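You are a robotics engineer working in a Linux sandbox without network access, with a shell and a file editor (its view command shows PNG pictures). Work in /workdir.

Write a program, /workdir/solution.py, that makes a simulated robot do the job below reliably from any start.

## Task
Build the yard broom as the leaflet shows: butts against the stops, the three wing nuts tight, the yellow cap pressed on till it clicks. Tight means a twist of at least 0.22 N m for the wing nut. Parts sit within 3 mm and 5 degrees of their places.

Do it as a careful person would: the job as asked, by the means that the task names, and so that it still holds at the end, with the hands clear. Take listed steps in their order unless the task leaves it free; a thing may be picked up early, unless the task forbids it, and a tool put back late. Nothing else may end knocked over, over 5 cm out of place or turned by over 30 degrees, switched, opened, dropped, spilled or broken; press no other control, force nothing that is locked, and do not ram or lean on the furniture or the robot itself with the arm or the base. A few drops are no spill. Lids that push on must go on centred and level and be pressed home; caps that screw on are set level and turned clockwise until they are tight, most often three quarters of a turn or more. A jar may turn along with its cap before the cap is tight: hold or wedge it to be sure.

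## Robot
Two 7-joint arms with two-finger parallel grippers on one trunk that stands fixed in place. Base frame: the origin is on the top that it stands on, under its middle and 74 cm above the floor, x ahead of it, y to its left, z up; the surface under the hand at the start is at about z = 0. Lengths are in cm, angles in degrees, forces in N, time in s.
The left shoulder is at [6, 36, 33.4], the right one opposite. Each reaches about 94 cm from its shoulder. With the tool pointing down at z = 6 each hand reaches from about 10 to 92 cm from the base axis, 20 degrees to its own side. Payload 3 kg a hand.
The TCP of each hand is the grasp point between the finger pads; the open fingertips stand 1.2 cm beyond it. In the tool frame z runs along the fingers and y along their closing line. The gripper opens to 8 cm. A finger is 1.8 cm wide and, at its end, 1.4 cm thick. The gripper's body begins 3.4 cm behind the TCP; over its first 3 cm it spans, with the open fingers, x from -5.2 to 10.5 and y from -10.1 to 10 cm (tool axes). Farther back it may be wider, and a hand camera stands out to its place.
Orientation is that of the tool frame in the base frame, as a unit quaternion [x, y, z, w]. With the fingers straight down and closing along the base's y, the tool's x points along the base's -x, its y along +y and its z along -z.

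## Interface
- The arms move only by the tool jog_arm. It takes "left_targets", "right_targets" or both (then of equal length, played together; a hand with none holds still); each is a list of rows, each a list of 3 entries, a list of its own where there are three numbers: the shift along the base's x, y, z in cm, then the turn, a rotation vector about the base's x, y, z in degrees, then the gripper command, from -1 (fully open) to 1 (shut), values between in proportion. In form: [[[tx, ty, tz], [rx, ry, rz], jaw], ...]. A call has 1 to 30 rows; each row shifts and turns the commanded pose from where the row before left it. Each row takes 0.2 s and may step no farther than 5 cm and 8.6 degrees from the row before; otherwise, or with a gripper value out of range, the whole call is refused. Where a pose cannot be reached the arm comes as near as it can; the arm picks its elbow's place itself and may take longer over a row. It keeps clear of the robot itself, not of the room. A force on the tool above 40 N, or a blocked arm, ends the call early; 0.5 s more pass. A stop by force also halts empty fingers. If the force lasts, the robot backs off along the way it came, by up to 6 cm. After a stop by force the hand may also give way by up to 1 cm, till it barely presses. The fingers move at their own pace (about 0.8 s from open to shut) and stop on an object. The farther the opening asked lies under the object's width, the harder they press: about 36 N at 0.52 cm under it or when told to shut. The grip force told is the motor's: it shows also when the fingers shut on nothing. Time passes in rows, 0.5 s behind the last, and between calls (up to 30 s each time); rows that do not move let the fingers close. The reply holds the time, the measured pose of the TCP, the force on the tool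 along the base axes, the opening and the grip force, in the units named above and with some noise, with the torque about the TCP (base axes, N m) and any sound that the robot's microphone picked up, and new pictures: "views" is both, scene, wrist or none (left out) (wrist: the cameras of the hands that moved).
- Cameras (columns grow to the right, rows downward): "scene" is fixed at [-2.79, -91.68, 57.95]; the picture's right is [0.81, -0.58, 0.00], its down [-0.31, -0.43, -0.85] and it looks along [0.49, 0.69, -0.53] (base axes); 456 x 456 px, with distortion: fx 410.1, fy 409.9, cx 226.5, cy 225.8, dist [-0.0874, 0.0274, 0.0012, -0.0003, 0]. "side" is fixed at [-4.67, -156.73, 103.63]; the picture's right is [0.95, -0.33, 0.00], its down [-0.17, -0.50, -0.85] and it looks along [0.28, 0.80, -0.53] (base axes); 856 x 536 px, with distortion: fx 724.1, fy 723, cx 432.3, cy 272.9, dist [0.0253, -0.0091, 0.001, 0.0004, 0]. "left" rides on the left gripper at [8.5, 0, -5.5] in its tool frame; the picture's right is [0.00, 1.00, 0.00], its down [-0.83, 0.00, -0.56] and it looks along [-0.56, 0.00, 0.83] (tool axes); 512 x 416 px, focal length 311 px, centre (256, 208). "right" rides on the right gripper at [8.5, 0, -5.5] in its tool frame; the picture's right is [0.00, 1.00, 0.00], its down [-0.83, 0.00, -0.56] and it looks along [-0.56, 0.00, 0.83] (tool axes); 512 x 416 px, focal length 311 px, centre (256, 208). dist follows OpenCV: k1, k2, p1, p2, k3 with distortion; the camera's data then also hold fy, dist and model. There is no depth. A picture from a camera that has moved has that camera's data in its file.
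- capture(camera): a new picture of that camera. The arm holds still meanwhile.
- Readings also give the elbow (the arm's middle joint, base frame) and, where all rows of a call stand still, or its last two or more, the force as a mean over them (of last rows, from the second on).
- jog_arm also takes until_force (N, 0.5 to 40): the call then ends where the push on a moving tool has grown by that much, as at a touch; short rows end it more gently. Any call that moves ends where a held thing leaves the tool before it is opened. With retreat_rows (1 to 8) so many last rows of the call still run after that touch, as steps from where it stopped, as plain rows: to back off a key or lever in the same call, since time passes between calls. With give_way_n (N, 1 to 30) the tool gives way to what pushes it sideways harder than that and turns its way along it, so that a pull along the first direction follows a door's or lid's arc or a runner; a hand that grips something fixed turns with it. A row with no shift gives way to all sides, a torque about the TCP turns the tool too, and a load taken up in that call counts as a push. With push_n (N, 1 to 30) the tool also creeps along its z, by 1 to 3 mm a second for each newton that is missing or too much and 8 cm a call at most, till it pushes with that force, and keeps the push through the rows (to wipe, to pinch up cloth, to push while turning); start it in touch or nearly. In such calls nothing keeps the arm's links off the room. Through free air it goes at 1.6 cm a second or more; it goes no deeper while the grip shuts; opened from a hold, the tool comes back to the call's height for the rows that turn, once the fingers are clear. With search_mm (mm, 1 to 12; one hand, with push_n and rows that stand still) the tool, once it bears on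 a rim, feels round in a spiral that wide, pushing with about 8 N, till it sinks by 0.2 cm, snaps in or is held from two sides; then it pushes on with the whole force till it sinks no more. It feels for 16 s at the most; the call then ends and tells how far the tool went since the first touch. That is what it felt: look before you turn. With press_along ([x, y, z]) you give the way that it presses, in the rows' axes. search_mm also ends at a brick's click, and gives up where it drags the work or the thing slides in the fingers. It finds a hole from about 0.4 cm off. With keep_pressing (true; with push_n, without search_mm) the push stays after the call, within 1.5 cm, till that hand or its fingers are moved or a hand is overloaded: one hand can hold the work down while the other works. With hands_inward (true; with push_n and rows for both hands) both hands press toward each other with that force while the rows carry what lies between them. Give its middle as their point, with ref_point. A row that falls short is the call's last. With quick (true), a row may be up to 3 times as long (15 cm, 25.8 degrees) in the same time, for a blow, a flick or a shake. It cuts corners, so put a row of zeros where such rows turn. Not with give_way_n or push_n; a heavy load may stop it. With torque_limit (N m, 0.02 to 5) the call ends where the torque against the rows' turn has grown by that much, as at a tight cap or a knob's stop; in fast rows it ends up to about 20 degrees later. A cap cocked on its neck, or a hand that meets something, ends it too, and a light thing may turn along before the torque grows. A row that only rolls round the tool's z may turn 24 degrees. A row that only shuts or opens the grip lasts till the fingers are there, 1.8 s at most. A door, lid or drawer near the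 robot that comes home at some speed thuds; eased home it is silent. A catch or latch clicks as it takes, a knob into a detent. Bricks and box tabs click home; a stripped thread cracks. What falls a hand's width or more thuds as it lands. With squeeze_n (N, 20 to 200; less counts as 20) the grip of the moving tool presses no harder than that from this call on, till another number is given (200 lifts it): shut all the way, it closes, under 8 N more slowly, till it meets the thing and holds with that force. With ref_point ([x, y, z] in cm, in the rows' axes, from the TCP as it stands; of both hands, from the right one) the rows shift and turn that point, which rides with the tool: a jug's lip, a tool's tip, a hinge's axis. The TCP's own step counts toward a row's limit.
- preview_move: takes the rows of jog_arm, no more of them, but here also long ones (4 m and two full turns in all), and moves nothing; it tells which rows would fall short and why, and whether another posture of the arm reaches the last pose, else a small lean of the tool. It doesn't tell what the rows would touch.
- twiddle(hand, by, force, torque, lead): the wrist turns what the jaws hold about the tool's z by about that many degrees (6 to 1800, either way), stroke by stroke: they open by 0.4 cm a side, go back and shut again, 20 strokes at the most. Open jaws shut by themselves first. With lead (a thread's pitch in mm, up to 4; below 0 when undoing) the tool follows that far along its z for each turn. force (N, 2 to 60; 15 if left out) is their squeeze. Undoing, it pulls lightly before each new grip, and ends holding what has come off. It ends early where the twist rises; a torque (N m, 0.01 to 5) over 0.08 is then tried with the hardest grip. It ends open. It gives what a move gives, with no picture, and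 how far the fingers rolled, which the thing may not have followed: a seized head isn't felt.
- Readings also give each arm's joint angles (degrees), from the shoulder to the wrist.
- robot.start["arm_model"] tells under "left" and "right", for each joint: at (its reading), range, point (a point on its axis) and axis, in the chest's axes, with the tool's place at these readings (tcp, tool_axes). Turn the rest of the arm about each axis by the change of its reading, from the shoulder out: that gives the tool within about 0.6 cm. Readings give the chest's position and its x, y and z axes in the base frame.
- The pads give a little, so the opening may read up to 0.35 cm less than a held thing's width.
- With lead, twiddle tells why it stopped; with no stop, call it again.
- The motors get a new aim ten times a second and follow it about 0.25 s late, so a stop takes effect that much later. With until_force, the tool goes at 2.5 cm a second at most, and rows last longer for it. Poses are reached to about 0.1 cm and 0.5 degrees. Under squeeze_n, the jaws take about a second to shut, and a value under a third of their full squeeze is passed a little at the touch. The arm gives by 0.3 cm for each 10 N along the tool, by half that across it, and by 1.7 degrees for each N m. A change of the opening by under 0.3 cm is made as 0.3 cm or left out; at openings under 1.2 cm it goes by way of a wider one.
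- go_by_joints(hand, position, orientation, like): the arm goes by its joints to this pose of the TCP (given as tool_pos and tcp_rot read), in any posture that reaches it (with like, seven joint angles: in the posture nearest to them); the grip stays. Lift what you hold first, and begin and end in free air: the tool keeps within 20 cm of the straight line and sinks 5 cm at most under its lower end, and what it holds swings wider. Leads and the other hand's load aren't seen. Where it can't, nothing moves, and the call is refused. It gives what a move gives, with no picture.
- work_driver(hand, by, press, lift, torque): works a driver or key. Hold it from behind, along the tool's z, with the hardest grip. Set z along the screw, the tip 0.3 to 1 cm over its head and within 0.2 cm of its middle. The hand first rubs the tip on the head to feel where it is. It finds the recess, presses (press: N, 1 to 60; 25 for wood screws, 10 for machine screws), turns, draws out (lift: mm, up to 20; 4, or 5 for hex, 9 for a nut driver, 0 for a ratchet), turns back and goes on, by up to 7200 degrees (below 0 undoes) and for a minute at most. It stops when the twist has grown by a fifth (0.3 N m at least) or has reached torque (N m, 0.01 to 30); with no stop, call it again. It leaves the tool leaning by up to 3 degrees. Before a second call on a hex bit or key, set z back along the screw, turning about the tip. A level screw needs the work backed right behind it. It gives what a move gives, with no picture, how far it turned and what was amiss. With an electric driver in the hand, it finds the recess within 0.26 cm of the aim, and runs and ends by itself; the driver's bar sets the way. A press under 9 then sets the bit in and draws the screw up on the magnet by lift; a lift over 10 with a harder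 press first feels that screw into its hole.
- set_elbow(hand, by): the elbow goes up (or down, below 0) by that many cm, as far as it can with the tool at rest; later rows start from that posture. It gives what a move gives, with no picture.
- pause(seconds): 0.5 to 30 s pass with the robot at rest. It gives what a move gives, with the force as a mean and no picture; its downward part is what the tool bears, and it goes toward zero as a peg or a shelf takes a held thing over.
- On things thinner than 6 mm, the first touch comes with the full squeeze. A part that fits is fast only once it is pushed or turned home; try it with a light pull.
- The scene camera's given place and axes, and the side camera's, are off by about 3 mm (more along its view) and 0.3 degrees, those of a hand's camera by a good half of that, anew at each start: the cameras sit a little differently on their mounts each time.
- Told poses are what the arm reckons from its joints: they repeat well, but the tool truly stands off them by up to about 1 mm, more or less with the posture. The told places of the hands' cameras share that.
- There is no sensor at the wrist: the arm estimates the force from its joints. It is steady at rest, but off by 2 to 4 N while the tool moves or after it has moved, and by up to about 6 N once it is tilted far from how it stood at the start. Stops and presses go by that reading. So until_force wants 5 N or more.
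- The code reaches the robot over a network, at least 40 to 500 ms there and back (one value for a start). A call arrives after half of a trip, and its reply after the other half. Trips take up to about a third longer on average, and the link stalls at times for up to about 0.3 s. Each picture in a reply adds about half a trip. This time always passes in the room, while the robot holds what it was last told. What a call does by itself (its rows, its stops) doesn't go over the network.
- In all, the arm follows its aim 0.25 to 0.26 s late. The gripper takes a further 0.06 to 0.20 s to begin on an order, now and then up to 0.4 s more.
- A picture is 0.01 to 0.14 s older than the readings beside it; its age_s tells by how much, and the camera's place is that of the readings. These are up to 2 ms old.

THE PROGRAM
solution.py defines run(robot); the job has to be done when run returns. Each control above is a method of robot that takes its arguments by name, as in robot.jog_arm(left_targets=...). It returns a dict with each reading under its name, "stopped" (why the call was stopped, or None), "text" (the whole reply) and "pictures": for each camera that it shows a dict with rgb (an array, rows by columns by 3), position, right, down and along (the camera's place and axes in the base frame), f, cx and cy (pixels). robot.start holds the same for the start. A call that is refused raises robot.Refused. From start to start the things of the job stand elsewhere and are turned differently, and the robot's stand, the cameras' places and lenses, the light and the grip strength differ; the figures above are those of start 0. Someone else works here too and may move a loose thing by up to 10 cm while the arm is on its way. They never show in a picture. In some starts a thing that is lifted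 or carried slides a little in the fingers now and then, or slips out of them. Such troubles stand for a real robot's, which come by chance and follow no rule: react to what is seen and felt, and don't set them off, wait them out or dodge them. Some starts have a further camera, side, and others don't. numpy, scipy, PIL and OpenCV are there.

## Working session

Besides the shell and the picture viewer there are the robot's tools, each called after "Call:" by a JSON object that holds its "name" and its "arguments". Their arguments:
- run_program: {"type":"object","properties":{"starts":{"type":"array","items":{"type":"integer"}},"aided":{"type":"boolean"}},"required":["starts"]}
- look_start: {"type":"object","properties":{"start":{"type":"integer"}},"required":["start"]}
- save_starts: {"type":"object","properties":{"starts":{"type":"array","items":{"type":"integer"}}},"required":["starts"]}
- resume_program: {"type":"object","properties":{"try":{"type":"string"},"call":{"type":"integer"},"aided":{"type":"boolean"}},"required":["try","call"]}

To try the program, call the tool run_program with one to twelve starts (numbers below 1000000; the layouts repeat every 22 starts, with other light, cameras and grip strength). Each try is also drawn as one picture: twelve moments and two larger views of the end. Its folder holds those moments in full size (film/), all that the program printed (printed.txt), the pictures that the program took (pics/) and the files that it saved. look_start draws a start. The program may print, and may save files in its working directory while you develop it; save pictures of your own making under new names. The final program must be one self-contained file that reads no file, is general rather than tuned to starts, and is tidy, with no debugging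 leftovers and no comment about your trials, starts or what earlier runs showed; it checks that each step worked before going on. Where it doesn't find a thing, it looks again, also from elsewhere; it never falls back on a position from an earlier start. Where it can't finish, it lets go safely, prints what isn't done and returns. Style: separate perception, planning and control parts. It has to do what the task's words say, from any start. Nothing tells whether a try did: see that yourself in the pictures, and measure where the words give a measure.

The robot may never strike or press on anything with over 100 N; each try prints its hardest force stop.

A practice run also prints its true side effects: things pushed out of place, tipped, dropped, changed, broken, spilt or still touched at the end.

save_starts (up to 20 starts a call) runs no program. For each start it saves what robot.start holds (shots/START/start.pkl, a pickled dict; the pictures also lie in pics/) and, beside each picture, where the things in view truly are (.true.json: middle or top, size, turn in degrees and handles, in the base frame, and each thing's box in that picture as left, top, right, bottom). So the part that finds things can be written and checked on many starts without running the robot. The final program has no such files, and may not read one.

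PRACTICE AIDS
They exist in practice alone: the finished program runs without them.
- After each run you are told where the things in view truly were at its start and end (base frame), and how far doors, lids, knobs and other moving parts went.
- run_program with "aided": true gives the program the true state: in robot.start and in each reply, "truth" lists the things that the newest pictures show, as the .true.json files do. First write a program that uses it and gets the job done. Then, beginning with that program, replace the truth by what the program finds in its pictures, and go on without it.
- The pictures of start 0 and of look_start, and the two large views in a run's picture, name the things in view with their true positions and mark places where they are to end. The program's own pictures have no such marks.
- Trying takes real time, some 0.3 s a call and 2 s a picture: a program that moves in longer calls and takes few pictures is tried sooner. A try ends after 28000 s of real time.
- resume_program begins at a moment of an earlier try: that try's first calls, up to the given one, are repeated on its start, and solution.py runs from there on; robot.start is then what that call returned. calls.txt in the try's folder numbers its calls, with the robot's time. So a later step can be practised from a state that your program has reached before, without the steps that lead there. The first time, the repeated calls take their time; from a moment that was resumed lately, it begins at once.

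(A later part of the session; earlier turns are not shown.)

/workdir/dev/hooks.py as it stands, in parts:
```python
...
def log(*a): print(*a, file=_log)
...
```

Call:
{"name": "run_program", "arguments": {"starts": [2,3,12,7]}}

```text
start 2: the program ran to its end; ended at 943 s after 771 calls; force stops 0; side effects: none; picture: runs/033_start2/film.png
truly, at the start (base frame, cm): grooved broom shell middle [31.6, 27.9, 2.4], turned -100.0 degrees; broom bundle middle [15.1, -12.5, 1.2], turned -68.0 degrees; broom bundle middle [26.8, -21.0, 1.2], turned -90.0 degrees; broom bundle middle [31.6, -21.0, 1.2], turned -90.0 degrees; broom bundle middle [36.4, -21.0, 1.2], turned -90.0 degrees; broom bundle middle [41.2, -21.0, 1.2], turned -90.0 degrees; broom bundle middle [46.0, -21.0, 1.2], turned -90.0 degrees; broom bundle middle [50.7, -21.6, 1.2], turned -91.0 degrees; broom bundle middle [60.5, -16.3, 1.2], turned -85.0 degrees; broom handle middle [28.5, 13.3, 1.2], turned 179.0 degrees; handle grip middle [69.3, -12.2, 5.5], turned 17.0 degrees; clamp bar middle [55.8, 28.2, 2.2], turned 2.0 degrees; broom head cover middle [62.8, 56.3, 1.1], turned 98.0 degrees; washer middle [49.8, 39.6, 1.8], turned 92.0 degrees; washer middle [50.0, 34.6, 1.8], turned 92.0 degrees; washer middle [50.1, 29.6, 1.8], turned 92.0 degrees
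truly, at the end (base frame, cm): grooved broom shell middle [33.2, 9.3, 2.4], turned 76.0 degrees; broom bundle middle [38.9, -9.7, 1.5], turned -140.0 degrees; broom bundle middle [19.3, -5.2, 1.5], turned -142.0 degrees; broom bundle middle [22.0, -6.1, 1.5], turned -136.0 degrees; broom bundle middle [24.8, -7.0, 1.5], turned -131.0 degrees; broom bundle middle [27.5, -7.7, 1.5], turned -63.0 degrees; broom bundle middle [35.9, -9.4, 1.5], turned 175.0 degrees; broom bundle middle [33.0, -8.9, 1.5], turned 172.0 degrees; broom bundle middle [30.2, -8.3, 1.5], turned -78.0 degrees; broom handle middle [37.3, 26.4, 1.4], turned -103.0 degrees; handle grip middle [29.8, 59.6, 1.5], turned 90.0 degrees; clamp bar middle [32.3, 5.4, 2.6], turned 76.0 degrees; broom head cover middle [33.3, 9.3, 3.9], turned 76.0 degrees; washer middle [50.5, 42.3, 0.6], turned 92.0 degrees; washer middle [42.6, 2.9, 3.4], turned 167.0 degrees; washer middle [22.0, 8.0, 3.4], turned 167.0 degrees
FAILED ution.py", line 2342, in guarded
    try: job.work(**kw); print('done' if not job.undone() else 'paused')
         ~~~~~~~~^^^^^^
  File "solution.py", line 2254, in work
    raise Trouble(str(trouble))
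<run_path>.Trouble: the washer cannot be moved

start 3: the program ran to its end; ended at 1699 s after 1120 calls; force stops 0; side effects: none; picture: runs/033_start3/film.png
truly, at the start (base frame, cm): grooved broom shell middle [26.3, 39.4, 2.4], turned -166.0 degrees; broom bundle middle [16.8, -5.7, 1.2], turned -91.0 degrees; broom bundle middle [25.8, -10.7, 1.2], turned -92.0 degrees; broom bundle middle [31.6, -11.0, 1.2], turned -90.0 degrees; broom bundle middle [36.4, -11.0, 1.2], turned -90.0 degrees; broom bundle middle [41.2, -11.0, 1.2], turned -90.0 degrees; broom bundle middle [46.0, -11.0, 1.2], turned -90.0 degrees; broom bundle middle [50.8, -11.0, 1.2], turned -90.0 degrees; broom bundle middle [56.6, -11.6, 1.2], turned -94.0 degrees; broom handle middle [27.1, 18.2, 1.2], turned 180.0 degrees; handle grip middle [63.1, -1.9, 5.5], turned -137.0 degrees; clamp bar middle [52.8, 38.0, 2.2], turned 8.0 degrees; broom head cover middle [55.3, 66.3, 1.1], turned 121.0 degrees; washer middle [45.7, 48.6, 1.8], turned 98.0 degrees; washer middle [46.4, 43.7, 1.8], turned 98.0 degrees; washer middle [47.0, 38.7, 1.8], turned 98.0 degrees
truly, at the end (base frame, cm): grooved broom shell middle [40.3, 13.5, 2.4], turned 91.0 degrees; broom bundle middle [51.1, -3.6, 1.5], turned 11.0 degrees; broom bundle middle [48.2, -3.9, 1.5], turned 3.0 degrees; broom bundle middle [30.7, -4.1, 1.5], turned -30.0 degrees; broom bundle middle [33.6, -4.3, 1.5], turned -30.0 degrees; broom bundle middle [36.5, -4.5, 1.5], turned -32.0 degrees; broom bundle middle [39.5, -4.5, 1.5], turned -36.0 degrees; broom bundle middle [42.4, -4.4, 1.5], turned -22.0 degrees; broom bundle middle [45.3, -4.2, 1.5], turned -6.0 degrees; broom handle middle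 [39.8, 31.2, 1.7], turned 23.0 degrees; handle grip middle [22.3, 8.3, 1.5], turned 166.0 degrees; clamp bar middle [40.5, 9.6, 2.5], turned 91.0 degrees; broom head cover middle [40.4, 13.4, 3.8], turned 91.0 degrees; washer middle [40.2, 17.6, 3.4], turned -146.0 degrees; washer middle [51.0, 9.8, 3.4], turned -29.0 degrees; washer middle [29.8, 9.3, 3.3], turned -179.0 degrees
paused

start 12: the program ran to its end; ended at 865 s after 535 calls; force stops 0; side effects: none; picture: runs/033_start12/film.png
truly, at the start (base frame, cm): grooved broom shell middle [31.5, 6.5, 2.4], turned -19.0 degrees; broom bundle middle [19.3, -45.0, 1.2], turned -96.0 degrees; broom bundle middle [26.4, -42.3, 1.2], turned -90.0 degrees; broom bundle middle [31.6, -41.0, 1.2], turned -90.0 degrees; broom bundle middle [36.4, -41.0, 1.2], turned -90.0 degrees; broom bundle middle [41.3, -38.0, 1.2], turned -90.0 degrees; broom bundle middle [46.0, -41.0, 1.2], turned -90.0 degrees; broom bundle middle [50.8, -41.0, 1.2], turned -90.0 degrees; broom bundle middle [59.6, -35.8, 1.2], turned -90.0 degrees; broom handle middle [28.0, -11.7, 1.2], turned -175.0 degrees; clamp bar middle [55.9, 4.5, 2.2], turned 0.0 degrees; broom head cover middle [33.8, 35.4, 1.1], turned 94.0 degrees; washer middle [50.3, 16.0, 1.8], turned 90.0 degrees; washer middle [50.3, 11.0, 1.8], turned 90.0 degrees; washer middle [50.3, 6.0, 1.8], turned 90.0 degrees; hanging cap middle [30.7, -19.2, 2.2], turned 81.0 degrees
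truly, at the end (base frame, cm): grooved broom shell middle [33.9, 7.9, 2.4], turned 50.0 degrees; broom bundle middle [30.0, -12.6, 1.5], turned -32.0 degrees; broom bundle middle [27.7, -11.1, 1.5], turned -120.0 degrees; broom bundle middle [14.8, 1.0, 1.5], turned -144.0 degrees; broom bundle middle [16.9, -1.0, 1.5], turned -140.0 degrees; broom bundle middle [23.3, -7.1, 1.5], turned -128.0 degrees; broom bundle middle [21.2, -5.1, 1.5], turned -131.0 degrees; broom bundle middle [18.9, -3.2, 1.5], turned -136.0 degrees; broom bundle middle [25.6, -8.8, 1.5], turned -124.0 degrees; broom handle middle [65.4, 27.3, 1.2], turned 20.0 degrees; handle grip middle [40.3, -16.3, 1.5], turned -90.0 degrees; clamp bar middle [55.9, 4.5, 2.2], turned 0.0 degrees; broom head cover middle [33.8, 35.4, 1.1], turned 94.0 degrees; washer middle [50.3, 16.0, 1.8], turned 90.0 degrees; washer middle [50.3, 11.0, 1.8], turned 90.0 degrees; washer middle [50.3, 6.0, 1.8], turned 90.0 degrees
FAILED ution.py", line 2342, in guarded
    try: job.work(**kw); print('done' if not job.undone() else 'paused')
         ~~~~~~~~^^^^^^
  File "solution.py", line 2254, in work
    raise Trouble(str(trouble))
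<run_path>.Trouble: the bundle cannot be moved

start 7: the program ran to its end; ended at 898 s after 617 calls; force stops 0; side effects: none; picture: runs/033_start7/film.png
truly, at the start (base frame, cm): grooved broom shell middle [35.0, 16.7, 2.4], turned -179.0 degrees; broom bundle middle [18.4, -27.1, 1.2], turned -92.0 degrees; broom bundle middle [24.3, -29.0, 1.2], turned -88.0 degrees; broom bundle middle [31.6, -31.0, 1.2], turned -90.0 degrees; broom bundle middle [36.4, -31.0, 1.2], turned -90.0 degrees; broom bundle middle [41.2, -31.0, 1.2], turned -90.0 degrees; broom bundle middle [46.0, -31.0, 1.2], turned -90.0 degrees; broom bundle middle [50.8, -31.0, 1.2], turned -90.0 degrees; broom bundle middle [60.1, -34.1, 1.2], turned -85.0 degrees; broom handle middle [38.5, -3.5, 1.2], turned -180.0 degrees; handle grip middle [10.5, -11.5, 5.5], turned -150.0 degrees; clamp bar middle [55.0, 13.4, 2.2], turned -3.0 degrees; broom head cover middle [51.2, 42.5, 1.1], turned -87.0 degrees; hanging cap middle [43.0, -8.7, 1.4], turned -58.0 degrees; wing nut middle [49.2, 10.7, 1.8], turned -3.0 degrees; wing nut middle [61.1, 22.3, 0.7], turned 23.0 degrees
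truly, at the end (base frame, cm): grooved broom shell middle [31.9, 12.0, 2.4], turned 66.0 degrees; broom bundle middle [15.3, -10.6, 1.3], turned -28.0 degrees; broom bundle middle [15.4, 0.1, 1.5], turned -35.0 degrees; broom bundle middle [17.8, -1.2, 1.5], turned 149.0 degrees; broom bundle middle [31.4, -7.3, 1.5], turned -18.0 degrees; broom bundle middle [34.2, -8.0, 1.5], turned -99.0 degrees; broom bundle middle [28.5, -6.3, 1.5], turned -108.0 degrees; broom bundle middle [25.8, -5.3, 1.5], turned -113.0 degrees; broom bundle middle [60.1, -34.2, 1.2], turned -85.0 degrees; broom handle middle [69.8, 42.5, 1.2], turned 1.0 degrees; handle grip middle [58.2, 32.1, 1.5], turned 105.0 degrees; clamp bar middle [55.0, 13.4, 2.2], turned -3.0 degrees; broom head cover middle [51.2, 42.5, 1.1], turned -87.0 degrees; hanging cap middle [43.0, -8.7, 1.4], turned -58.0 degrees; wing nut middle [49.2, 10.7, 1.8], turned -3.0 degrees; wing nut middle [61.1, 22.3, 0.7], turned 23.0 degrees
FAILED ine 2342, in guarded
    try: job.work(**kw); print('done' if not job.undone() else 'paused')
         ~~~~~~~~^^^^^^
  File "solution.py", line 2254, in work
    raise Trouble(str(trouble))
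<run_path>.Trouble: the left arm was held up: out of reach
```

```bash
cd /workdir; for s in 2 3 12 7; do echo == $s; grep -n "^TROUBLE\|^NEXT\|tight after\|nut starts\|^found" runs/033_start$s/log.txt | cut -c1-100 | awk '/NEXT/{printf "%s:%s%s%s ", $1,substr($2,1,4),substr($(NF>0?3:3),1,1),substr($4,1,2);next}{print "\n"$0}' | sed 's/:NEXT//g'; echo; done
```

```text
== 2
160:griplas 
199:found grip (24.41,59.79,1.47 y-0.2 t0.0,0.0)
200:handlas 227:capras 247:shelrIN 267:bundlas 301:bundlIN 347:bundlIN 383:bundlIN 417:bundlIN 
432:TROUBLE the bundle is not in the fingers as it was taken
459:bundlIN 494:bundlIN 542:bundlIN 589:bundlIN 637:bundlIN 733:clamble 780:handlIN 830:covelIN 
851:TROUBLE the fingers missed the cover

876:found cover (70.27,54.40,0.01 y99.6 t0.0,0.0)
877:covelIN 925:washlIN 965:washlIN 1001:washlIN 
1015:TROUBLE the left arm was held up: stopped in row 4 (left hand): the held thing left the tool; t

1049:found washer (50.62,42.50,0.20 y0.0 t0.0,0.0)

1050:TROUBLE the washer cannot be moved

1071:TROUBLE the washer cannot be moved

1091:TROUBLE the washer cannot be moved

1111:TROUBLE the washer cannot be moved

1131:TROUBLE the washer cannot be moved

== 3
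161:griplas 178:handras 
199:found handle (61.89,-23.98,1.20 y89.1 t0.0,0.0)
200:capras 216:wingnri 
236:TROUBLE the right hand has no clear way
268:wingnri 286:shelrIN 
295:TROUBLE the right hand has no clear way
326:shelrIN 
335:TROUBLE the right hand has no clear way
365:shelras 
385:TROUBLE the right hand has no clear way
416:shelras 432:shelrIN 451:bundlas 471:bundlIN 497:bundlIN 526:bundlIN 554:bundlIN 583:bundlIN 613:bundlIN 644:bundlIN 676:bundlIN 767:clamble 802:handrIN 841:covelIN 876:washlIN 903:washlIN 931:washlIN 961:wingnri 
971:TROUBLE the right hand has no clear way
1001:wingnle 1018:wingnle 1040:wingnle 
1063:nut starts at 4.009435269725561
1108:wingnle 1128:wingnle 1152:wingnle 
1175:nut starts at 4.0559991461677765
1217:wingnri 
1229:TROUBLE the right hand has no clear way
1256:wingnri 1278:wingnri 
1302:nut starts at 4.072678262595252

1383:tight after 3 77.619958509464 [-0.02  0.48  0.1 ] 1.38

1403:tight after 2 30.060775441127703 [0.02 0.34 0.2 ] 1.38

1414:TROUBLE the right hand has no clear way

1466:tight after 0 32.17374835072374 [-0.12  0.45  0.12] 1.38

1477:tight after 0 31.727344619218087 [-0.08  0.27  0.4 ] 1.38

1488:TROUBLE the right hand has no clear way

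1538:tight after 0 31.45670981164433 [-0.18  0.44  0.05] 1.38

1549:tight after 0 31.20801486198883 [-0.16  0.27  0.4 ] 1.38

1568:tight after 2 9.717720610228554 [-0.1   0.34 -0.15] 1.38

1579:tight after 0 33.422552239877035 [-0.1   0.4   0.08] 1.38

1590:tight after 0 32.983534311217454 [-0.18  0.43  0.53] 1.4

1601:tight after 0 40.56198895819449 [-0.04  0.44 -0.06] 1.38

== 12
175:shellIN 205:bundlIN 
214:TROUBLE the left hand has no clear way
241:bundlIN 290:griplas 330:gripras 351:bundrIN 380:handlas 409:bundrIN 443:bundrIN 476:bundrIN 509:bundrIN 545:bundlas 
556:TROUBLE the left hand has no clear way
583:bundlas 608:bundrIN 654:capras 670:bundras 688:bundrIN 
740:TROUBLE a bundle does not lie in its groove

763:found bundle (37.62,3.74,0.89 y-123.5 t1.0,0.0)

764:TROUBLE the bundle cannot be moved

784:TROUBLE the bundle cannot be moved

804:TROUBLE the bundle cannot be moved

824:TROUBLE the bundle cannot be moved

844:TROUBLE the bundle cannot be moved

== 7
153:gripras 176:shelrIN 195:bundlIN 241:bundlIN 
250:TROUBLE the left hand has no clear way
276:bundlIN 324:handlas 
337:TROUBLE the left arm was held up: stopped in row 4 (left hand): the held thing left the tool; th

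371:found handle (22.05,-3.63,1.20 y0.2 t0.0,0.0)
372:handlas 401:bundlIN 456:bundlIN 503:bundlas 535:bundlIN 
562:TROUBLE the left arm was held up: stopped in row 4 (left hand): the held thing left the tool; th

593:found bundle (23.95,5.11,0.90 y-118.6 t1.0,0.0)
594:bundrIN 
616:TROUBLE the right hand has no clear way
644:bundrIN 
657:TROUBLE the right hand has no clear way
685:bundlIN 739:bundrIN 
760:TROUBLE the right hand has no clear way
788:bundrIN 
801:TROUBLE the right hand has no clear way
829:bundlIN 881:bundlas 
888:TROUBLE the left arm was held up: out of reach

911:TROUBLE the left arm was held up: out of reach

931:TROUBLE the left arm was held up: out of reach

951:TROUBLE the left arm was held up: out of reach

971:TROUBLE the left arm was held up: out of reach

991:TROUBLE the left arm was held up: out of reach
```

```bash
cd /workdir && for s in 2 3 12 7; do ls -l --time-style=full-iso runs/033_start$s/{sv0.pkl,shop.pkl,log.txt,film.png} | awk '{print $7,$9}' | cut -c1-8,19-; grep "^cpu" runs/033_start$s/log.txt | tail -1; ls runs/033_start$s/v*.pkl | wc -l; done; grep -h "preview" runs/033_start*/log.txt | cut -c1-200 | head -30; grep -c preview runs/033_start*/log.txt; awk '{print $3}' runs/033_start3/calls.txt | sort | uniq -c | sort -rn | head -5; head -5 runs/033_start3/calls.txt | cut -c1-200
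```

```text
00:00:00 runs/033_start2/film.png
18:49:44 runs/033_start2/log.txt
18:36:17 runs/033_start2/shop.pkl
18:35:32 runs/033_start2/sv0.pkl
cpu 54
86
00:00:00 runs/033_start3/film.png
19:23:41 runs/033_start3/log.txt
18:36:21 runs/033_start3/shop.pkl
18:35:36 runs/033_start3/sv0.pkl
cpu 96
123
00:00:00 runs/033_start12/film.png
18:48:23 runs/033_start12/log.txt
18:36:28 runs/033_start12/shop.pkl
18:35:35 runs/033_start12/sv0.pkl
cpu 78
52
00:00:00 runs/033_start7/film.png
18:47:45 runs/033_start7/log.txt
18:36:10 runs/033_start7/shop.pkl
18:35:34 runs/033_start7/sv0.pkl
cpu 60
53
  #80 preview ['left'] ['row 5, 6 (row 5: the arm would meet the other arm; short by 5.3 cm and 0.0 degrees; another posture of the arm reaches the last pose)']
  #81 preview ['left'] ['row 5, 6 (row 5: the arm would meet the other arm; short by 5.3 cm and 0.0 degrees; another posture of the arm reaches the last pose)']
  #82 preview ['left'] ['row 5, 6 (row 5: the arm would meet the other arm; short by 5.3 cm and 0.0 degrees; another posture of the arm reaches the last pose)']
  #83 preview ['left'] ['row 5, 6 (row 5: the arm would meet the other arm; short by 5.3 cm and 0.0 degrees; another posture of the arm reaches the last pose)']
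  #84 preview ['left'] ['row 5, 6 (row 5: the arm would meet the other arm; short by 5.2 cm and 0.0 degrees; another posture of the arm reaches the last pose)']
  #85 preview ['left'] ['row 5, 6 (row 5: the arm would meet the other arm; short by 5.3 cm and 0.0 degrees; another posture of the arm reaches the last pose)']
  #86 preview ['left'] ['row 5, 6 (row 5: the arm would meet the other arm; short by 5.2 cm and 0.0 degrees; another posture of the arm reaches the last pose)']
  #87 preview ['left'] ['row 5, 6 (row 5: the arm would meet the other arm; short by 5.3 cm and 0.0 degrees; another posture of the arm reaches the last pose)']
  #358 preview ['left'] ['row 9, 10, 11, 12 (row 9: the arm would meet the other arm; short by 4.9 cm and 10.0 degrees; another posture of the arm reaches the last pose)']
  #359 preview ['left'] ['row 9, 10, 11, 12 (row 9: the arm would meet the other arm; short by 4.6 cm and 11.0 degrees; another posture of the arm reaches the last pose)']
  #360 preview ['left'] ['row 9, 10, 11, 12 (row 9: the arm would meet the other arm; short by 4.9 cm and 14.0 degrees; another posture of the arm reaches the last pose)']
  #361 preview ['left'] ['row 9, 10, 11, 12 (row 9: the arm would meet the other arm; short by 5.6 cm and 10.0 degrees; another posture of the arm reaches the last pose)']
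  #362 preview ['left'] ['row 9, 10, 11, 12 (row 9: the arm would meet the other arm; short by 4.9 cm and 16.0 degrees; another posture of the arm reaches the last pose)']
  #363 preview ['left'] ['row 9, 10, 11, 12 (row 9: the arm would meet the other arm; short by 4.0 cm and 8.0 degrees; another posture of the arm reaches the last pose)']
  #364 preview ['left'] ['row 9, 10, 11, 12 (row 9: the arm would meet the other arm; short by 4.7 cm and 11.0 degrees; another posture of the arm reaches the last pose)']
  #365 preview ['left'] ['row 9, 10, 11, 12 (row 9: the arm would meet the other arm; short by 4.1 cm and 11.0 degrees; another posture of the arm reaches the last pose)']
  #187 preview ['left'] ['row 2, 3 (row 2: the arm would meet the other arm; short by 1.1 cm and 1.0 degrees; no clear posture reaches the last pose from here; it does with the tool tu
  #188 preview ['left'] ['row 2, 3 (row 2: the arm would meet the other arm; short by 1.1 cm and 1.0 degrees; no clear posture reaches the last pose from here; it does with the tool tu
  #189 preview ['left'] ['row 3, 4 (row 3: the arm would meet the other arm; short by 1.1 cm and 2.0 degrees; no clear posture reaches the last pose from here; it does with the tool tu
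  #190 preview ['left'] ['row 3, 4 (row 3: the arm would meet the other arm; short by 0.6 cm and 3.0 degrees; no clear posture reaches the last pose from here; it does with the tool tu
  #191 preview ['left'] ['row 4, 5 (row 4: the arm would meet the other arm; short by 0.0 cm and 3.0 degrees; no clear posture reaches the last pose from here; it does with the tool tu
  #192 preview ['left'] ['row 3, 4 (row 3: the arm would meet the other arm; short by 1.1 cm and 1.0 degrees; no clear posture reaches the last pose from here; it does with the tool tu
  #193 preview ['left'] ['row 2, 3 (row 2: the arm would meet the other arm; short by 1.1 cm and 1.0 degrees; no clear posture reaches the last pose from here; it does with the tool tu
  #194 preview ['left'] ['row 3, 4 (row 3: the arm would meet the other arm; short by 1.1 cm and 2.0 degrees; no clear posture reaches the last pose from here; it does with the tool tu
  #103 preview ['right'] ["row 4, 5 (row 4: the arm would meet the robot's body; short by 1.2 cm and 3.0 degrees; another posture of the arm reaches the last pose)"]
  #104 preview ['right'] ["row 5, 6 (row 5: the arm would meet the robot's body; short by 1.4 cm and 0.0 degrees; another posture of the arm reaches the last pose)"]
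  #105 preview ['right'] ["row 4, 5 (row 4: the arm would meet the robot's body; short by 0.8 cm and 2.0 degrees; another posture of the arm reaches the last pose)"]
  #106 preview ['right'] ["row 4, 5 (row 4: the arm would meet the robot's body; short by 1.0 cm and 3.0 degrees; another posture of the arm reaches the last pose)"]
  #107 preview ['right'] ["row 4, 5 (row 4: the arm would meet the robot's body; short by 0.7 cm and 3.0 degrees; another posture of the arm reaches the last pose)"]
  #108 preview ['right'] ["row 4, 5 (row 4: the arm would meet the robot's body; short by 1.0 cm and 2.0 degrees; another posture of the arm reaches the last pose)"]
runs/033_start12/log.txt:16
runs/033_start2/log.txt:8
runs/033_start3/log.txt:66
runs/033_start7/log.txt:12
   1110 s
1 2.1 s jog_arm
2 3.4 s jog_arm
3 4.2 s jog_arm
4 6.1 s jog_arm
5 6.8 s jog_arm
```

```bash
cd /workdir && sed -n '216,266p' runs/033_start3/log.txt | cut -c1-170 | grep -v "^    \|\^\^\|~~"; echo; sed -n '286,296p;1404,1415p' runs/033_start3/log.txt | cut -c1-170
```

```text
NEXT wing nut right aside [48.7  16.07  1.52 13.36 20.    0.  ] [ 18.24  16.39   2.18  58.36 -48.     0.  ] (18.18,16.29,0.31 y-30.9 t0.3,21.9)
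  #92 185.8 R20 [46.36 15.51  8.12] [13.  20.2 -0.1] F[ 1.4 -0.3  0.4] Mz0.02 w4.55 e11   
  #93 187.4 go_by_joints R0 [46.3  15.53  8.13] [13.1 20.  -0.2] F[0.4 0.1 0. ] Mz-0.17 w4.55 e4 {'hand': 'right', 'position': [46.36, 15.51, 8.12], 'orientation': [-0.11
  #95 190.1 R8 [55.55 15.48  8.97] [ -7.2 -19.9   0. ] F[-0.7  0.6 -1. ] Mz0.15 w7.96 e0   
  #96 190.8 R1 [55.55 15.48  9.  ] [ -7.2 -19.9   0. ] F[-1.2  0.2 -1.2] Mz0.17 w7.96 e0 {'views': 'wrist'}  
refit wing nut (50.34,16.46,0.70 y-76.6 t0.8,89.2) -> (50.56,16.64,0.70 y-77.3 t1.1,88.9) 0.86 60
  #98 194.2 R8 [46.62 15.75  8.14] [12.9 20.1 -0.4] F[ 2.   0.4 -0.1] Mz0.0 w4.55 e4   
  #99 195.1 R2 [47.89 15.97  4.4 ] [12.8 20.  -0.4] F[-0.2  1.2  0.5] Mz-0.21 w4.55 e4   
  #100 197.1 R7 [48.94 16.15  1.51] [12.8 20.1 -0.4] F[0.9 0.4 0.1] Mz-0.22 w4.55 e4 {'until_force': 8.0}  
  #101 198.7 R1 [48.93 16.16  1.49] [12.8 20.1 -0.4] F[0.4 0.3 0. ] Mz-0.22 w3.33 e4   
width 3.33 expected 3.3997032623065655
  #102 200.1 R4 [47.54 15.84  8.19] [12.8 20.1 -0.4] F[ 0.7  0.2 -0.8] Mz-0.04 w3.33 e3   
  #103 preview ['right'] ["row 4, 5 (row 4: the arm would meet the robot's body; short by 1.2 cm and 3.0 degrees; another posture of the arm reaches the last pose)"]
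  #104 preview ['right'] ["row 5, 6 (row 5: the arm would meet the robot's body; short by 1.4 cm and 0.0 degrees; another posture of the arm reaches the last pose)"]
  #105 preview ['right'] ["row 4, 5 (row 4: the arm would meet the robot's body; short by 0.8 cm and 2.0 degrees; another posture of the arm reaches the last pose)"]
  #106 preview ['right'] ["row 4, 5 (row 4: the arm would meet the robot's body; short by 1.0 cm and 3.0 degrees; another posture of the arm reaches the last pose)"]
  #107 preview ['right'] ["row 4, 5 (row 4: the arm would meet the robot's body; short by 0.7 cm and 3.0 degrees; another posture of the arm reaches the last pose)"]
  #108 preview ['right'] ["row 4, 5 (row 4: the arm would meet the robot's body; short by 1.0 cm and 2.0 degrees; another posture of the arm reaches the last pose)"]
  #109 preview ['right'] ["row 4, 5, 6 (row 4: the arm would meet the robot's body; short by 0.5 cm and 2.0 degrees; another posture of the arm reaches the last pose)"]
  #110 preview ['right'] ["row 6, 7, 8 (row 6: the arm would meet the robot's body; short by 0.0 cm and 7.0 degrees; another posture of the arm reaches the last pose)"]
TROUBLE the right hand has no clear way
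Traceback (most recent call last):
  File "solution.py", line 2249, in work
  File "solution.py", line 2230, in advance
  File "solution.py", line 1934, in transfer
  File "solution.py", line 1923, in set_down
  File "solution.py", line 1759, in bring
  File "solution.py", line 1748, in travel
<run_path>.NoWay: the right hand has no clear way
  #111 201.3 L1 [26.72 60.63 42.05] [49.7 -0.1  0. ] F[-0.1 -1.8 -2. ] Mz0.01 w5.06 e-2   
  #112 202.2 L1 [26.72 60.63 42.05] [49.7 -0.1  0. ] F[-0.2 -1.8 -2. ] Mz0.01 w6.26 e-2   
  #113 203.0 R1 [47.57 15.85  8.19] [12.8 20.1 -0.4] F[ 0.7  0.2 -0.8] Mz-0.04 w3.33 e3   
  #114 204.3 R4 [46.16 15.61 14.98] [12.8 20.  -0.4] F[ 0.9  1.3 -0.7] Mz-0.19 w3.33 e3   
  #116 205.8 R4 [47.69 15.86  8.25] [12.8 20.1 -0.3] F[0.3 1.3 0.6] Mz-0.15 w3.33 e3   
  #117 206.9 R3 [48.95 16.24  3.  ] [12.8 20.1 -0.4] F[0.5 0.7 0.8] Mz-0.13 w3.33 e3   
  #118 208.7 R6 [48.95 16.22  1.5 ] [12.8 20.1 -0.4] F[1.3 1.  0.8] Mz-0.08 w3.33 e3 {'until_force': 6.0}  
  #119 209.6 R1 [48.95 16.22  1.5 ] [12.8 20.1 -0.4] F[1.3 1.  0.8] Mz-0.08 w4.62 e3   
  #120 211.0 R4 [46.5  15.72  8.09] [12.8 20.1 -0.4] F[2.1 0.  0. ] Mz0.05 w4.62 e3   
  #122 213.7 R8 [55.8 15.6  9. ] [ -7.  -19.9   0.1] F[-0.5  0.3 -1.4] Mz-0.1 w8.0 e-0   
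  #123 214.4 R1 [55.8  15.61  9.03] [ -6.9 -19.9   0.1] F[-0.5  0.3 -1.3] Mz-0.1 w8.0 e0 {'views': 'wrist'}  

NEXT shell right IN [ 24.04  38.97   1.93 194.12  -0.     0.  ] [39.84 18.29  1.92 94.   -0.    0.  ] (40.00,16.00,0.00 y94.0 t0.0,0.0)
  #142 preview ['right'] ['row 6, 7, 8, 9, 10, 11 (row 6: the arm would meet the other arm; short by 2.4 cm and 19.0 degrees; another posture of the arm reaches the last 
  #143 preview ['right'] ['row 3, 4, 5, 6, 7, 8, 9 (row 3: the arm would meet the other arm; short by 4.1 cm and 25.0 degrees; another posture of the arm reaches the last
  #144 preview ['right'] ['row 6, 7, 8, 9 (row 6: the arm would meet the other arm; short by 5.7 cm and 27.0 degrees; another posture of the arm reaches the last pose)']
  #145 preview ['right'] ['row 5, 6, 7, 8, 9, 10, 11 (row 5: the arm would meet the other arm; short by 1.9 cm and 16.0 degrees; another posture of the arm reaches the la
  #146 preview ['right'] ['row 2, 3, 4, 5, 6, 7, 8, 9 (row 2: the arm would meet the other arm; short by 0.6 cm and 4.0 degrees; another posture of the arm reaches the la
  #147 preview ['right'] ['row 8, 9, 10, 11 (row 8: the arm would meet the other arm; short by 5.9 cm and 0.0 degrees; another posture of the arm reaches the last pose)']
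  #148 preview ['right'] ['row 6, 7, 8, 9 (row 6: the arm would meet the other arm; short by 6.5 cm and 31.0 degrees; another posture of the arm reaches the last pose)']
  #149 preview ['right'] ['row 8, 9, 10, 11 (row 8: the arm would meet the other arm; short by 6.1 cm and 0.0 degrees; another posture of the arm reaches the last pose)']
TROUBLE the right hand has no clear way
Traceback (most recent call last):
TROUBLE the right hand has no clear way
Traceback (most recent call last):
```

```bash
cd /workdir && cat > dev/lg.sh <<'E'
#!/bin/bash
# lg.sh RUN START FROM TO [width]
sed -n "$3,$4p" /workdir/runs/$1*_start$2/log.txt | grep -v '^    \|\^\^\|~~\|^  File\|^Traceback\|^<run_path' | sed "s/{'views': 'wrist'}/V/; s/{'hand'.*//; s/{'until_force': \([0-9.]*\)}/U\1/; s/  */ /g; s/; another posture of the arm reaches the last pose/;AP/; s/the arm would meet/meet/" | cut -c1-${5:-150}
E
chmod +x dev/lg.sh; dev/lg.sh 033 2 417 458; echo ....; dev/lg.sh 033 2 830 876;  echo ....; dev/lg.sh 033 2 1001 1049
```

```text
NEXT bundle left IN [ 41.24 -19.64 1.78 -90.43 1. 0.01] [ 28.42 -5.57 2.1 -103.19 -0. 0. ] (32.07,10.00,1.50 y-103.2 t0.0,0.0)
 #282 387.4 L4 [41.19 -8.57 8.61] [-90.3 0.8 -0.3] F[-0.6 0.5 -1.3] Mz-0.04 w3.35 e0 
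 #283 388.2 L1 [41.22 -8.58 8.52] [-90.3 1. -0.2] F[-0.3 0.8 -0.8] Mz0.06 w3.35 e0 
 #285 390.0 L4 [ 39.49 -20.95 8.79] [-105.6 -14.9 -0.1] F[ 0.7 1.5 -1. ] Mz0.06 w7.99 e0 
 #286 391.0 L2 [ 39.03 -25.23 8.97] [-110.3 -19.7 0.3] F[0.9 0.2 0.9] Mz-0.06 w7.99 e0 
 #287 391.7 L1 [ 39.04 -25.24 8.98] [-110.1 -19.6 0.3] F[0.6 0.4 0.7] Mz-0.05 w7.99 e0 V 
refit bundle (41.36,-3.65,0.90 y-90.4 t1.0,0.0) -> (41.58,-4.93,0.90 y-90.2 t1.0,0.0) 0.64 72
 #289 393.6 L4 [ 40.79 -22. 8.85] [-95.2 -4.5 0.1] F[-0.5 0.7 -1.8] Mz0.13 w3.43 e0 
 #290 394.5 L2 [ 41.44 -20.81 8.76] [-90.4 1.3 -0.2] F[-1.2 -1.1 0.7] Mz0.01 w3.43 e0 
 #291 395.5 L2 [ 41.44 -20.96 4.9 ] [-90.5 1.1 0.3] F[-0.7 0.8 0.7] Mz-0.09 w3.43 e0 
 #292 397.4 L7 [ 41.33 -21.01 1.73] [-90.5 1.1 0.3] F[ 0.7 -0.5 -0.5] Mz-0.1 w3.43 e1 U8.0 
 #293 398.4 L1 [ 41.33 -21.01 1.74] [-90.5 1.1 0.3] F[ 0.7 -0.6 -0.3] Mz-0.1 w2.08 e1 
width 2.08 expected 2.1
 #294 399.1 L1 [ 41.33 -21.01 1.74] [-90.5 1.1 0.3] F[ 0.7 -0.4 -0.1] Mz-0.09 w2.08 e1 V 
in hand bundle [ 0.32 -0.02 0.03] [ 0.01 -0.19 -0.21] 0.25 48
TROUBLE the bundle is not in the fingers as it was taken
 #295 399.9 L1 [ 41.33 -21.01 1.74] [-90.5 1.1 0.3] F[ 0.8 -0.6 -0.1] Mz-0.1 w2.08 e1 
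 #296 401.3 L4 [ 41.33 -20.88 8.71] [-90.5 1. 0.2] F[-1.3 0.7 -1.4] Mz-0.08 w2.08 e1 
 #297 402.0 R1 [ 26.43 -60.5 42.06] [-49.5 0.3 -0.4] F[ 2.5 0.5 -0.3] Mz0.01 w5.0 e3 
 #298 403.0 R1 [ 26.43 -60.5 42.05] [-49.5 0.3 -0.4] F[ 2.5 0.5 -0.3] Mz-0.02 w6.18 e3 
 #300 404.2 L3 [ 41.35 -21.02 8.78] [-90.5 1.1 0.2] F[-1.2 0.2 -1.1] Mz0.07 w2.08 e1 
 #301 405.4 L3 [ 41.35 -21. 3.17] [-90.3 1.1 0.3] F[-0.6 0.3 -1.2] Mz0.01 w2.08 e0 
 #302 406.9 L5 [ 41.36 -21.03 1.75] [-90.5 1.1 0.3] F[-1. -0.4 -0.9] Mz0.01 w2.08 e0 U6.0 
 #303 407.9 L1 [ 41.36 -21.03 1.74] [-90.5 1.1 0.3] F[-1.1 -0.1 -1.6] Mz0.02 w3.38 e0 
 #304 409.2 L4 [ 41.21 -20.83 8.69] [-90.5 1.1 0.3] F[-2.2 0.5 -1.4] Mz0.0 w3.38 e1 
 #305 410.0 L1 [ 41.23 -20.87 8.7 ] [-90.5 1.1 0.3] F[-2. 0.5 -0.7] Mz0.0 w3.38 e1 V 
refit bundle (41.62,-4.95,0.90 y-90.5 t1.0,0.0) -> (41.56,-4.73,0.90 y-90.1 t1.0,0.0) 0.69 78
....
NEXT cover left IN [60.73 52.27 1.96 8.4 -0. 0. ] [ 29.59 6.28 4.75 -13.7 -0. 0. ] (33.33,9.40,2.80 y76.3 t0.0,0.0)
 #600 751.5 go_by_joints L0 [36.1 20.81 8.98] [76.7 0.8 0.1] F[ 0.7 0.7 -0.7] Mz-0.07 w3.32 e0 
 #601 752.9 L4 [34.39 17.15 9.44] [53.9 1. 0.1] F[0.4 0.8 0.1] Mz0.0 w7.99 e0 
 #602 754.0 go_by_joints L0 [34.4 17.17 9.44] [54.1 0.8 0.1] F[0.2 0.6 0. ] Mz0.01 w7.99 e0 
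 #603 755.4 L4 [32.22 12.29 9.97] [23.4 0.7 0.3] F[-0.6 -0.4 -0.9] Mz-0.01 w7.99 e0 
 #604 756.7 L4 [30.02 7.48 10.65] [-6. -0.4 -0.3] F[-0.7 0.9 -2.5] Mz-0.09 w7.99 e-0 
 #605 757.7 L2 [29.49 6.21 10.76] [-13.7 0.1 0. ] F[-0.6 1.5 -0.5] Mz-0.04 w7.99 e0 
 #606 758.4 L1 [29.5 6.23 10.76] [-13.6 0.1 0. ] F[-0.6 1.5 -0.7] Mz-0.05 w7.99 e0 V 
refit shell (33.33,9.40,0.00 y76.3 t0.0,0.0) -> (33.43,9.42,0.01 y76.4 t0.0,0.0) 0.68 231
 #608 760.4 L4 [36.73 17.7 10.36] [-8.4 0.4 -0.1] F[-0.5 -0.5 -0.3] Mz-0.04 w3.78 e0 
 #609 761.6 go_by_joints L0 [36.72 17.67 10.35] [-8.4 0.5 0. ] F[-0.4 -0.2 -0.7] Mz-0.05 w3.78 e0 
 #610 762.9 L4 [46.51 33. 9.72] [-0.9 -0.1 -0.2] F[-0.7 1.7 -1.5] Mz0.09 w3.78 e-2 
 #611 764.4 go_by_joints L0 [46.46 32.98 9.66] [-0.9 -0. 0. ] F[-0.2 1.5 -0.8] Mz0.1 w3.78 e-0 
 #612 766.5 L4 [56.3 48.06 9.19] [ 6.5 -0. -0.2] F[-1.3 2.1 -0.4] Mz-0.26 w3.78 e-1 
 #613 768.2 L2 [58.62 52.03 8.96] [ 8.5 -0. -0.2] F[-0.8 0.5 -0.1] Mz0.27 w3.78 e-2 
 #614 768.9 L1 [58.61 52.02 8.95] [ 8.5 -0. -0.1] F[-0.8 0.4 0.1] Mz0.27 w3.78 e-2 V 
refit cover (63.03,56.57,0.01 y98.4 t0.0,0.0) -> (62.96,56.47,0.03 y98.3 t0.0,0.0) 0.93 134
 #615 770.1 L2 [60.51 52.14 4.94] [ 8.5 -0. -0.1] F[-1. 0.4 -0.7] Mz0.1 w3.78 e-2 
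 #616 771.8 L6 [60.57 52.04 1.98] [ 8.5 -0. -0.1] F[-0.4 0.4 0.1] Mz0.16 w3.78 e-2 U8.0 
 #617 773.0 L1 [60.53 52.1 1.95] [ 8.1 -0.1 0.2] F[-0.5 0.7 0.1] Mz0.06 w0.0 e-2 
width 0.0 expected 2.0
TROUBLE the fingers missed the cover
 #618 773.8 L1 [60.53 52.1 1.95] [ 8.1 -0.1 0.2] F[-0.5 0.7 0. ] Mz0.07 w0.0 e-2 
 #619 774.8 L1 [60.53 52.09 1.95] [ 8.1 -0.1 0.2] F[-0.5 0.6 0. ] Mz0.07 w1.19 e-2 
 #620 776.1 L4 [60.49 52.06 9. ] [ 8.1 -0.1 0.2] F[-1.1 -0.4 -2.1] Mz-0.1 w1.19 e-2 
 #621 776.9 R1 [ 26.61 -60.38 42.02] [-49.8 0.2 -0.2] F[-0.6 -1. 0.4] Mz-0.06 w7.99 e3 
 #622 777.6 R1 [ 26.61 -60.38 42.02] [-49.8 0.2 -0.2] F[-0.6 -1.1 0.4] Mz-0.04 w7.99 e3 
 #624 779.6 L4 [64.17 52.9 18.48] [-11.9 -10. 0.1] F[-1.8 0.9 -1.5] Mz-0.12 w7.99 e-1 
 #625 781.0 L4 [67.95 53.76 27.84] [-31.9 -20. -0.2] F[-1.1 1. -2.4] Mz-0.12 w7.99 e-1 
 #626 781.8 L1 [67.95 53.76 27.84] [-31.7 -19.9 -0.3] F[-1.1 0.9 -2.4] Mz-0.13 w7.99 e-1 V 
found cover (70.27,54.40,0.01 y99.6 t0.0,0.0)
....
NEXT washer left IN [49.99 39.94 2.8 1.43 -0. 0. ] [ 34.57 13.61 4.4 -133.73 -0. 0. ] (34.57,13.61,3.50 y-133.7 t0.0,0.0)
 #727 904.5 L4 [45.55 11.02 11.61] [-80.8 0.2 -0.1] F[-2. 0.7 -0.2] Mz0.05 w3.35 e-1 
 #728 905.7 go_by_joints L0 [45.54 10.98 11.59] [-81.1 0.1 -0.1] F[-2.1 0.9 -1.2] Mz-0.03 w3.35 e-0 
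 #729 907.3 L4 [49.37 21.61 10.94] [-50.6 0.2 -0.1] F[-1. -1.6 -1.2] Mz-0.05 w3.35 e-1 
 #730 908.7 L4 [53.03 32.19 10.29] [-21. 0.2 -0.5] F[-0.2 0.7 -0.6] Mz0.02 w3.35 e-2 
 #731 909.9 go_by_joints L0 [53.06 32.2 10.26] [-21.2 0.2 -0.3] F[-1.3 -0.1 -1. ] Mz0.06 w3.35 e0 
 #732 911.3 L4 [55.85 40.05 9.83] [ 1.7 -0.1 0. ] F[-1.6 -0.7 -2. ] Mz0.09 w3.35 e-1 
 #733 912.0 L1 [55.85 40.02 9.85] [ 1.6 -0.1 0. ] F[-1.6 -0.7 -2. ] Mz0.08 w3.35 e-1 V 
refit washer (49.99,39.94,1.90 y1.4 t0.0,0.0) -> (50.01,39.81,1.90 y1.4 t0.0,0.0) 0.65 52
 #734 913.2 L3 [49.88 39.77 5.79] [ 1.6 -0. 0. ] F[-1.5 1. -1.4] Mz0.09 w3.35 e-1 
 #735 915.2 L7 [49.87 39.78 2.78] [ 1.6 -0.1 0. ] F[ 0.1 0.8 -1.3] Mz0.11 w3.35 e-1 U8.0 
 #736 916.1 L1 [49.87 39.74 2.79] [ 1.6 0.1 -0.5] F[-0.5 0.9 -0.6] Mz0.07 w1.97 e-1 
width 1.97 expected 2.16
 #737 917.6 L4 [49.83 39.79 9.79] [ 1.6 0.1 -0.5] F[ 0.1 0.6 -1.4] Mz-0.22 w0.0 e-1 stopped in row 4 (left hand): the held thing left the tool; the co
TROUBLE the left arm was held up: stopped in row 4 (left hand): the held thing left the tool; the commanded pose is now the measured one
 #738 918.4 L1 [49.84 39.79 9.77] [ 1.6 0.1 -0.5] F[ 0.2 0.7 -1.3] Mz-0.23 w0.0 e-1 
 #739 919.4 L1 [49.84 39.79 9.76] [ 1.6 0.1 -0.5] F[ 0.1 0.7 -1.4] Mz-0.23 w1.19 e-1 
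 #740 920.7 L4 [49.8 39.87 16.8 ] [ 1.6 0.1 -0.5] F[-0.8 1.1 -1.1] Mz0.17 w1.19 e0 
 #741 921.5 R1 [ 26.61 -60.38 42.02] [-49.8 0.2 -0.2] F[-0.1 0.2 1. ] Mz-0.05 w7.99 e3 
 #742 922.2 R1 [ 26.61 -60.38 42.02] [-49.8 0.2 -0.2] F[-0.1 0.3 0.9] Mz-0.04 w7.99 e3 
 #744 924.5 L4 [56.02 39.89 27.84] [ 1.7 -19.8 0.2] F[-1.5 0.9 -0.3] Mz0.03 w7.99 e-0 
 #745 925.3 L1 [55.89 39.96 27.94] [ 1.5 -20.3 0. ] F[-0.8 0.3 -0.4] Mz0.03 w7.99 e-0 
 #746 926.0 L1 [55.9 39.96 27.94] [ 1.5 -20.3 0. ] F[-0.8 0.4 -0.4] Mz0.04 w7.99 e-0 V 
 #748 927.5 L4 [56.63 41.66 16.6 ] [ 1.3 -19.9 -0.3] F[-1.4 0.4 -0.7] Mz-0.04 w7.99 e-1 
 #749 928.7 L3 [57.04 42.64 8.89] [ 1.5 -20. 0.2] F[-2.1 -1.1 -1.2] Mz-0.1 w7.99 e-1 
 #750 929.5 L1 [57.04 42.64 8.89] [ 1.5 -20. 0.2] F[-1.9 -1.2 -1.1] Mz-0.11 w7.99 e-1 V 
speck [51.07 42.54 1. ] [('(50.62,42.50,0.20 y0.0 t0.0,0.0)', np.float64(0.66), 52), ('(50.64,42.55,1.00 y0.0 t0.0,0.0)', np.float64(0.49), 52)]
found washer (50.62,42.50,0.20 y0.0 t0.0,0.0)
```

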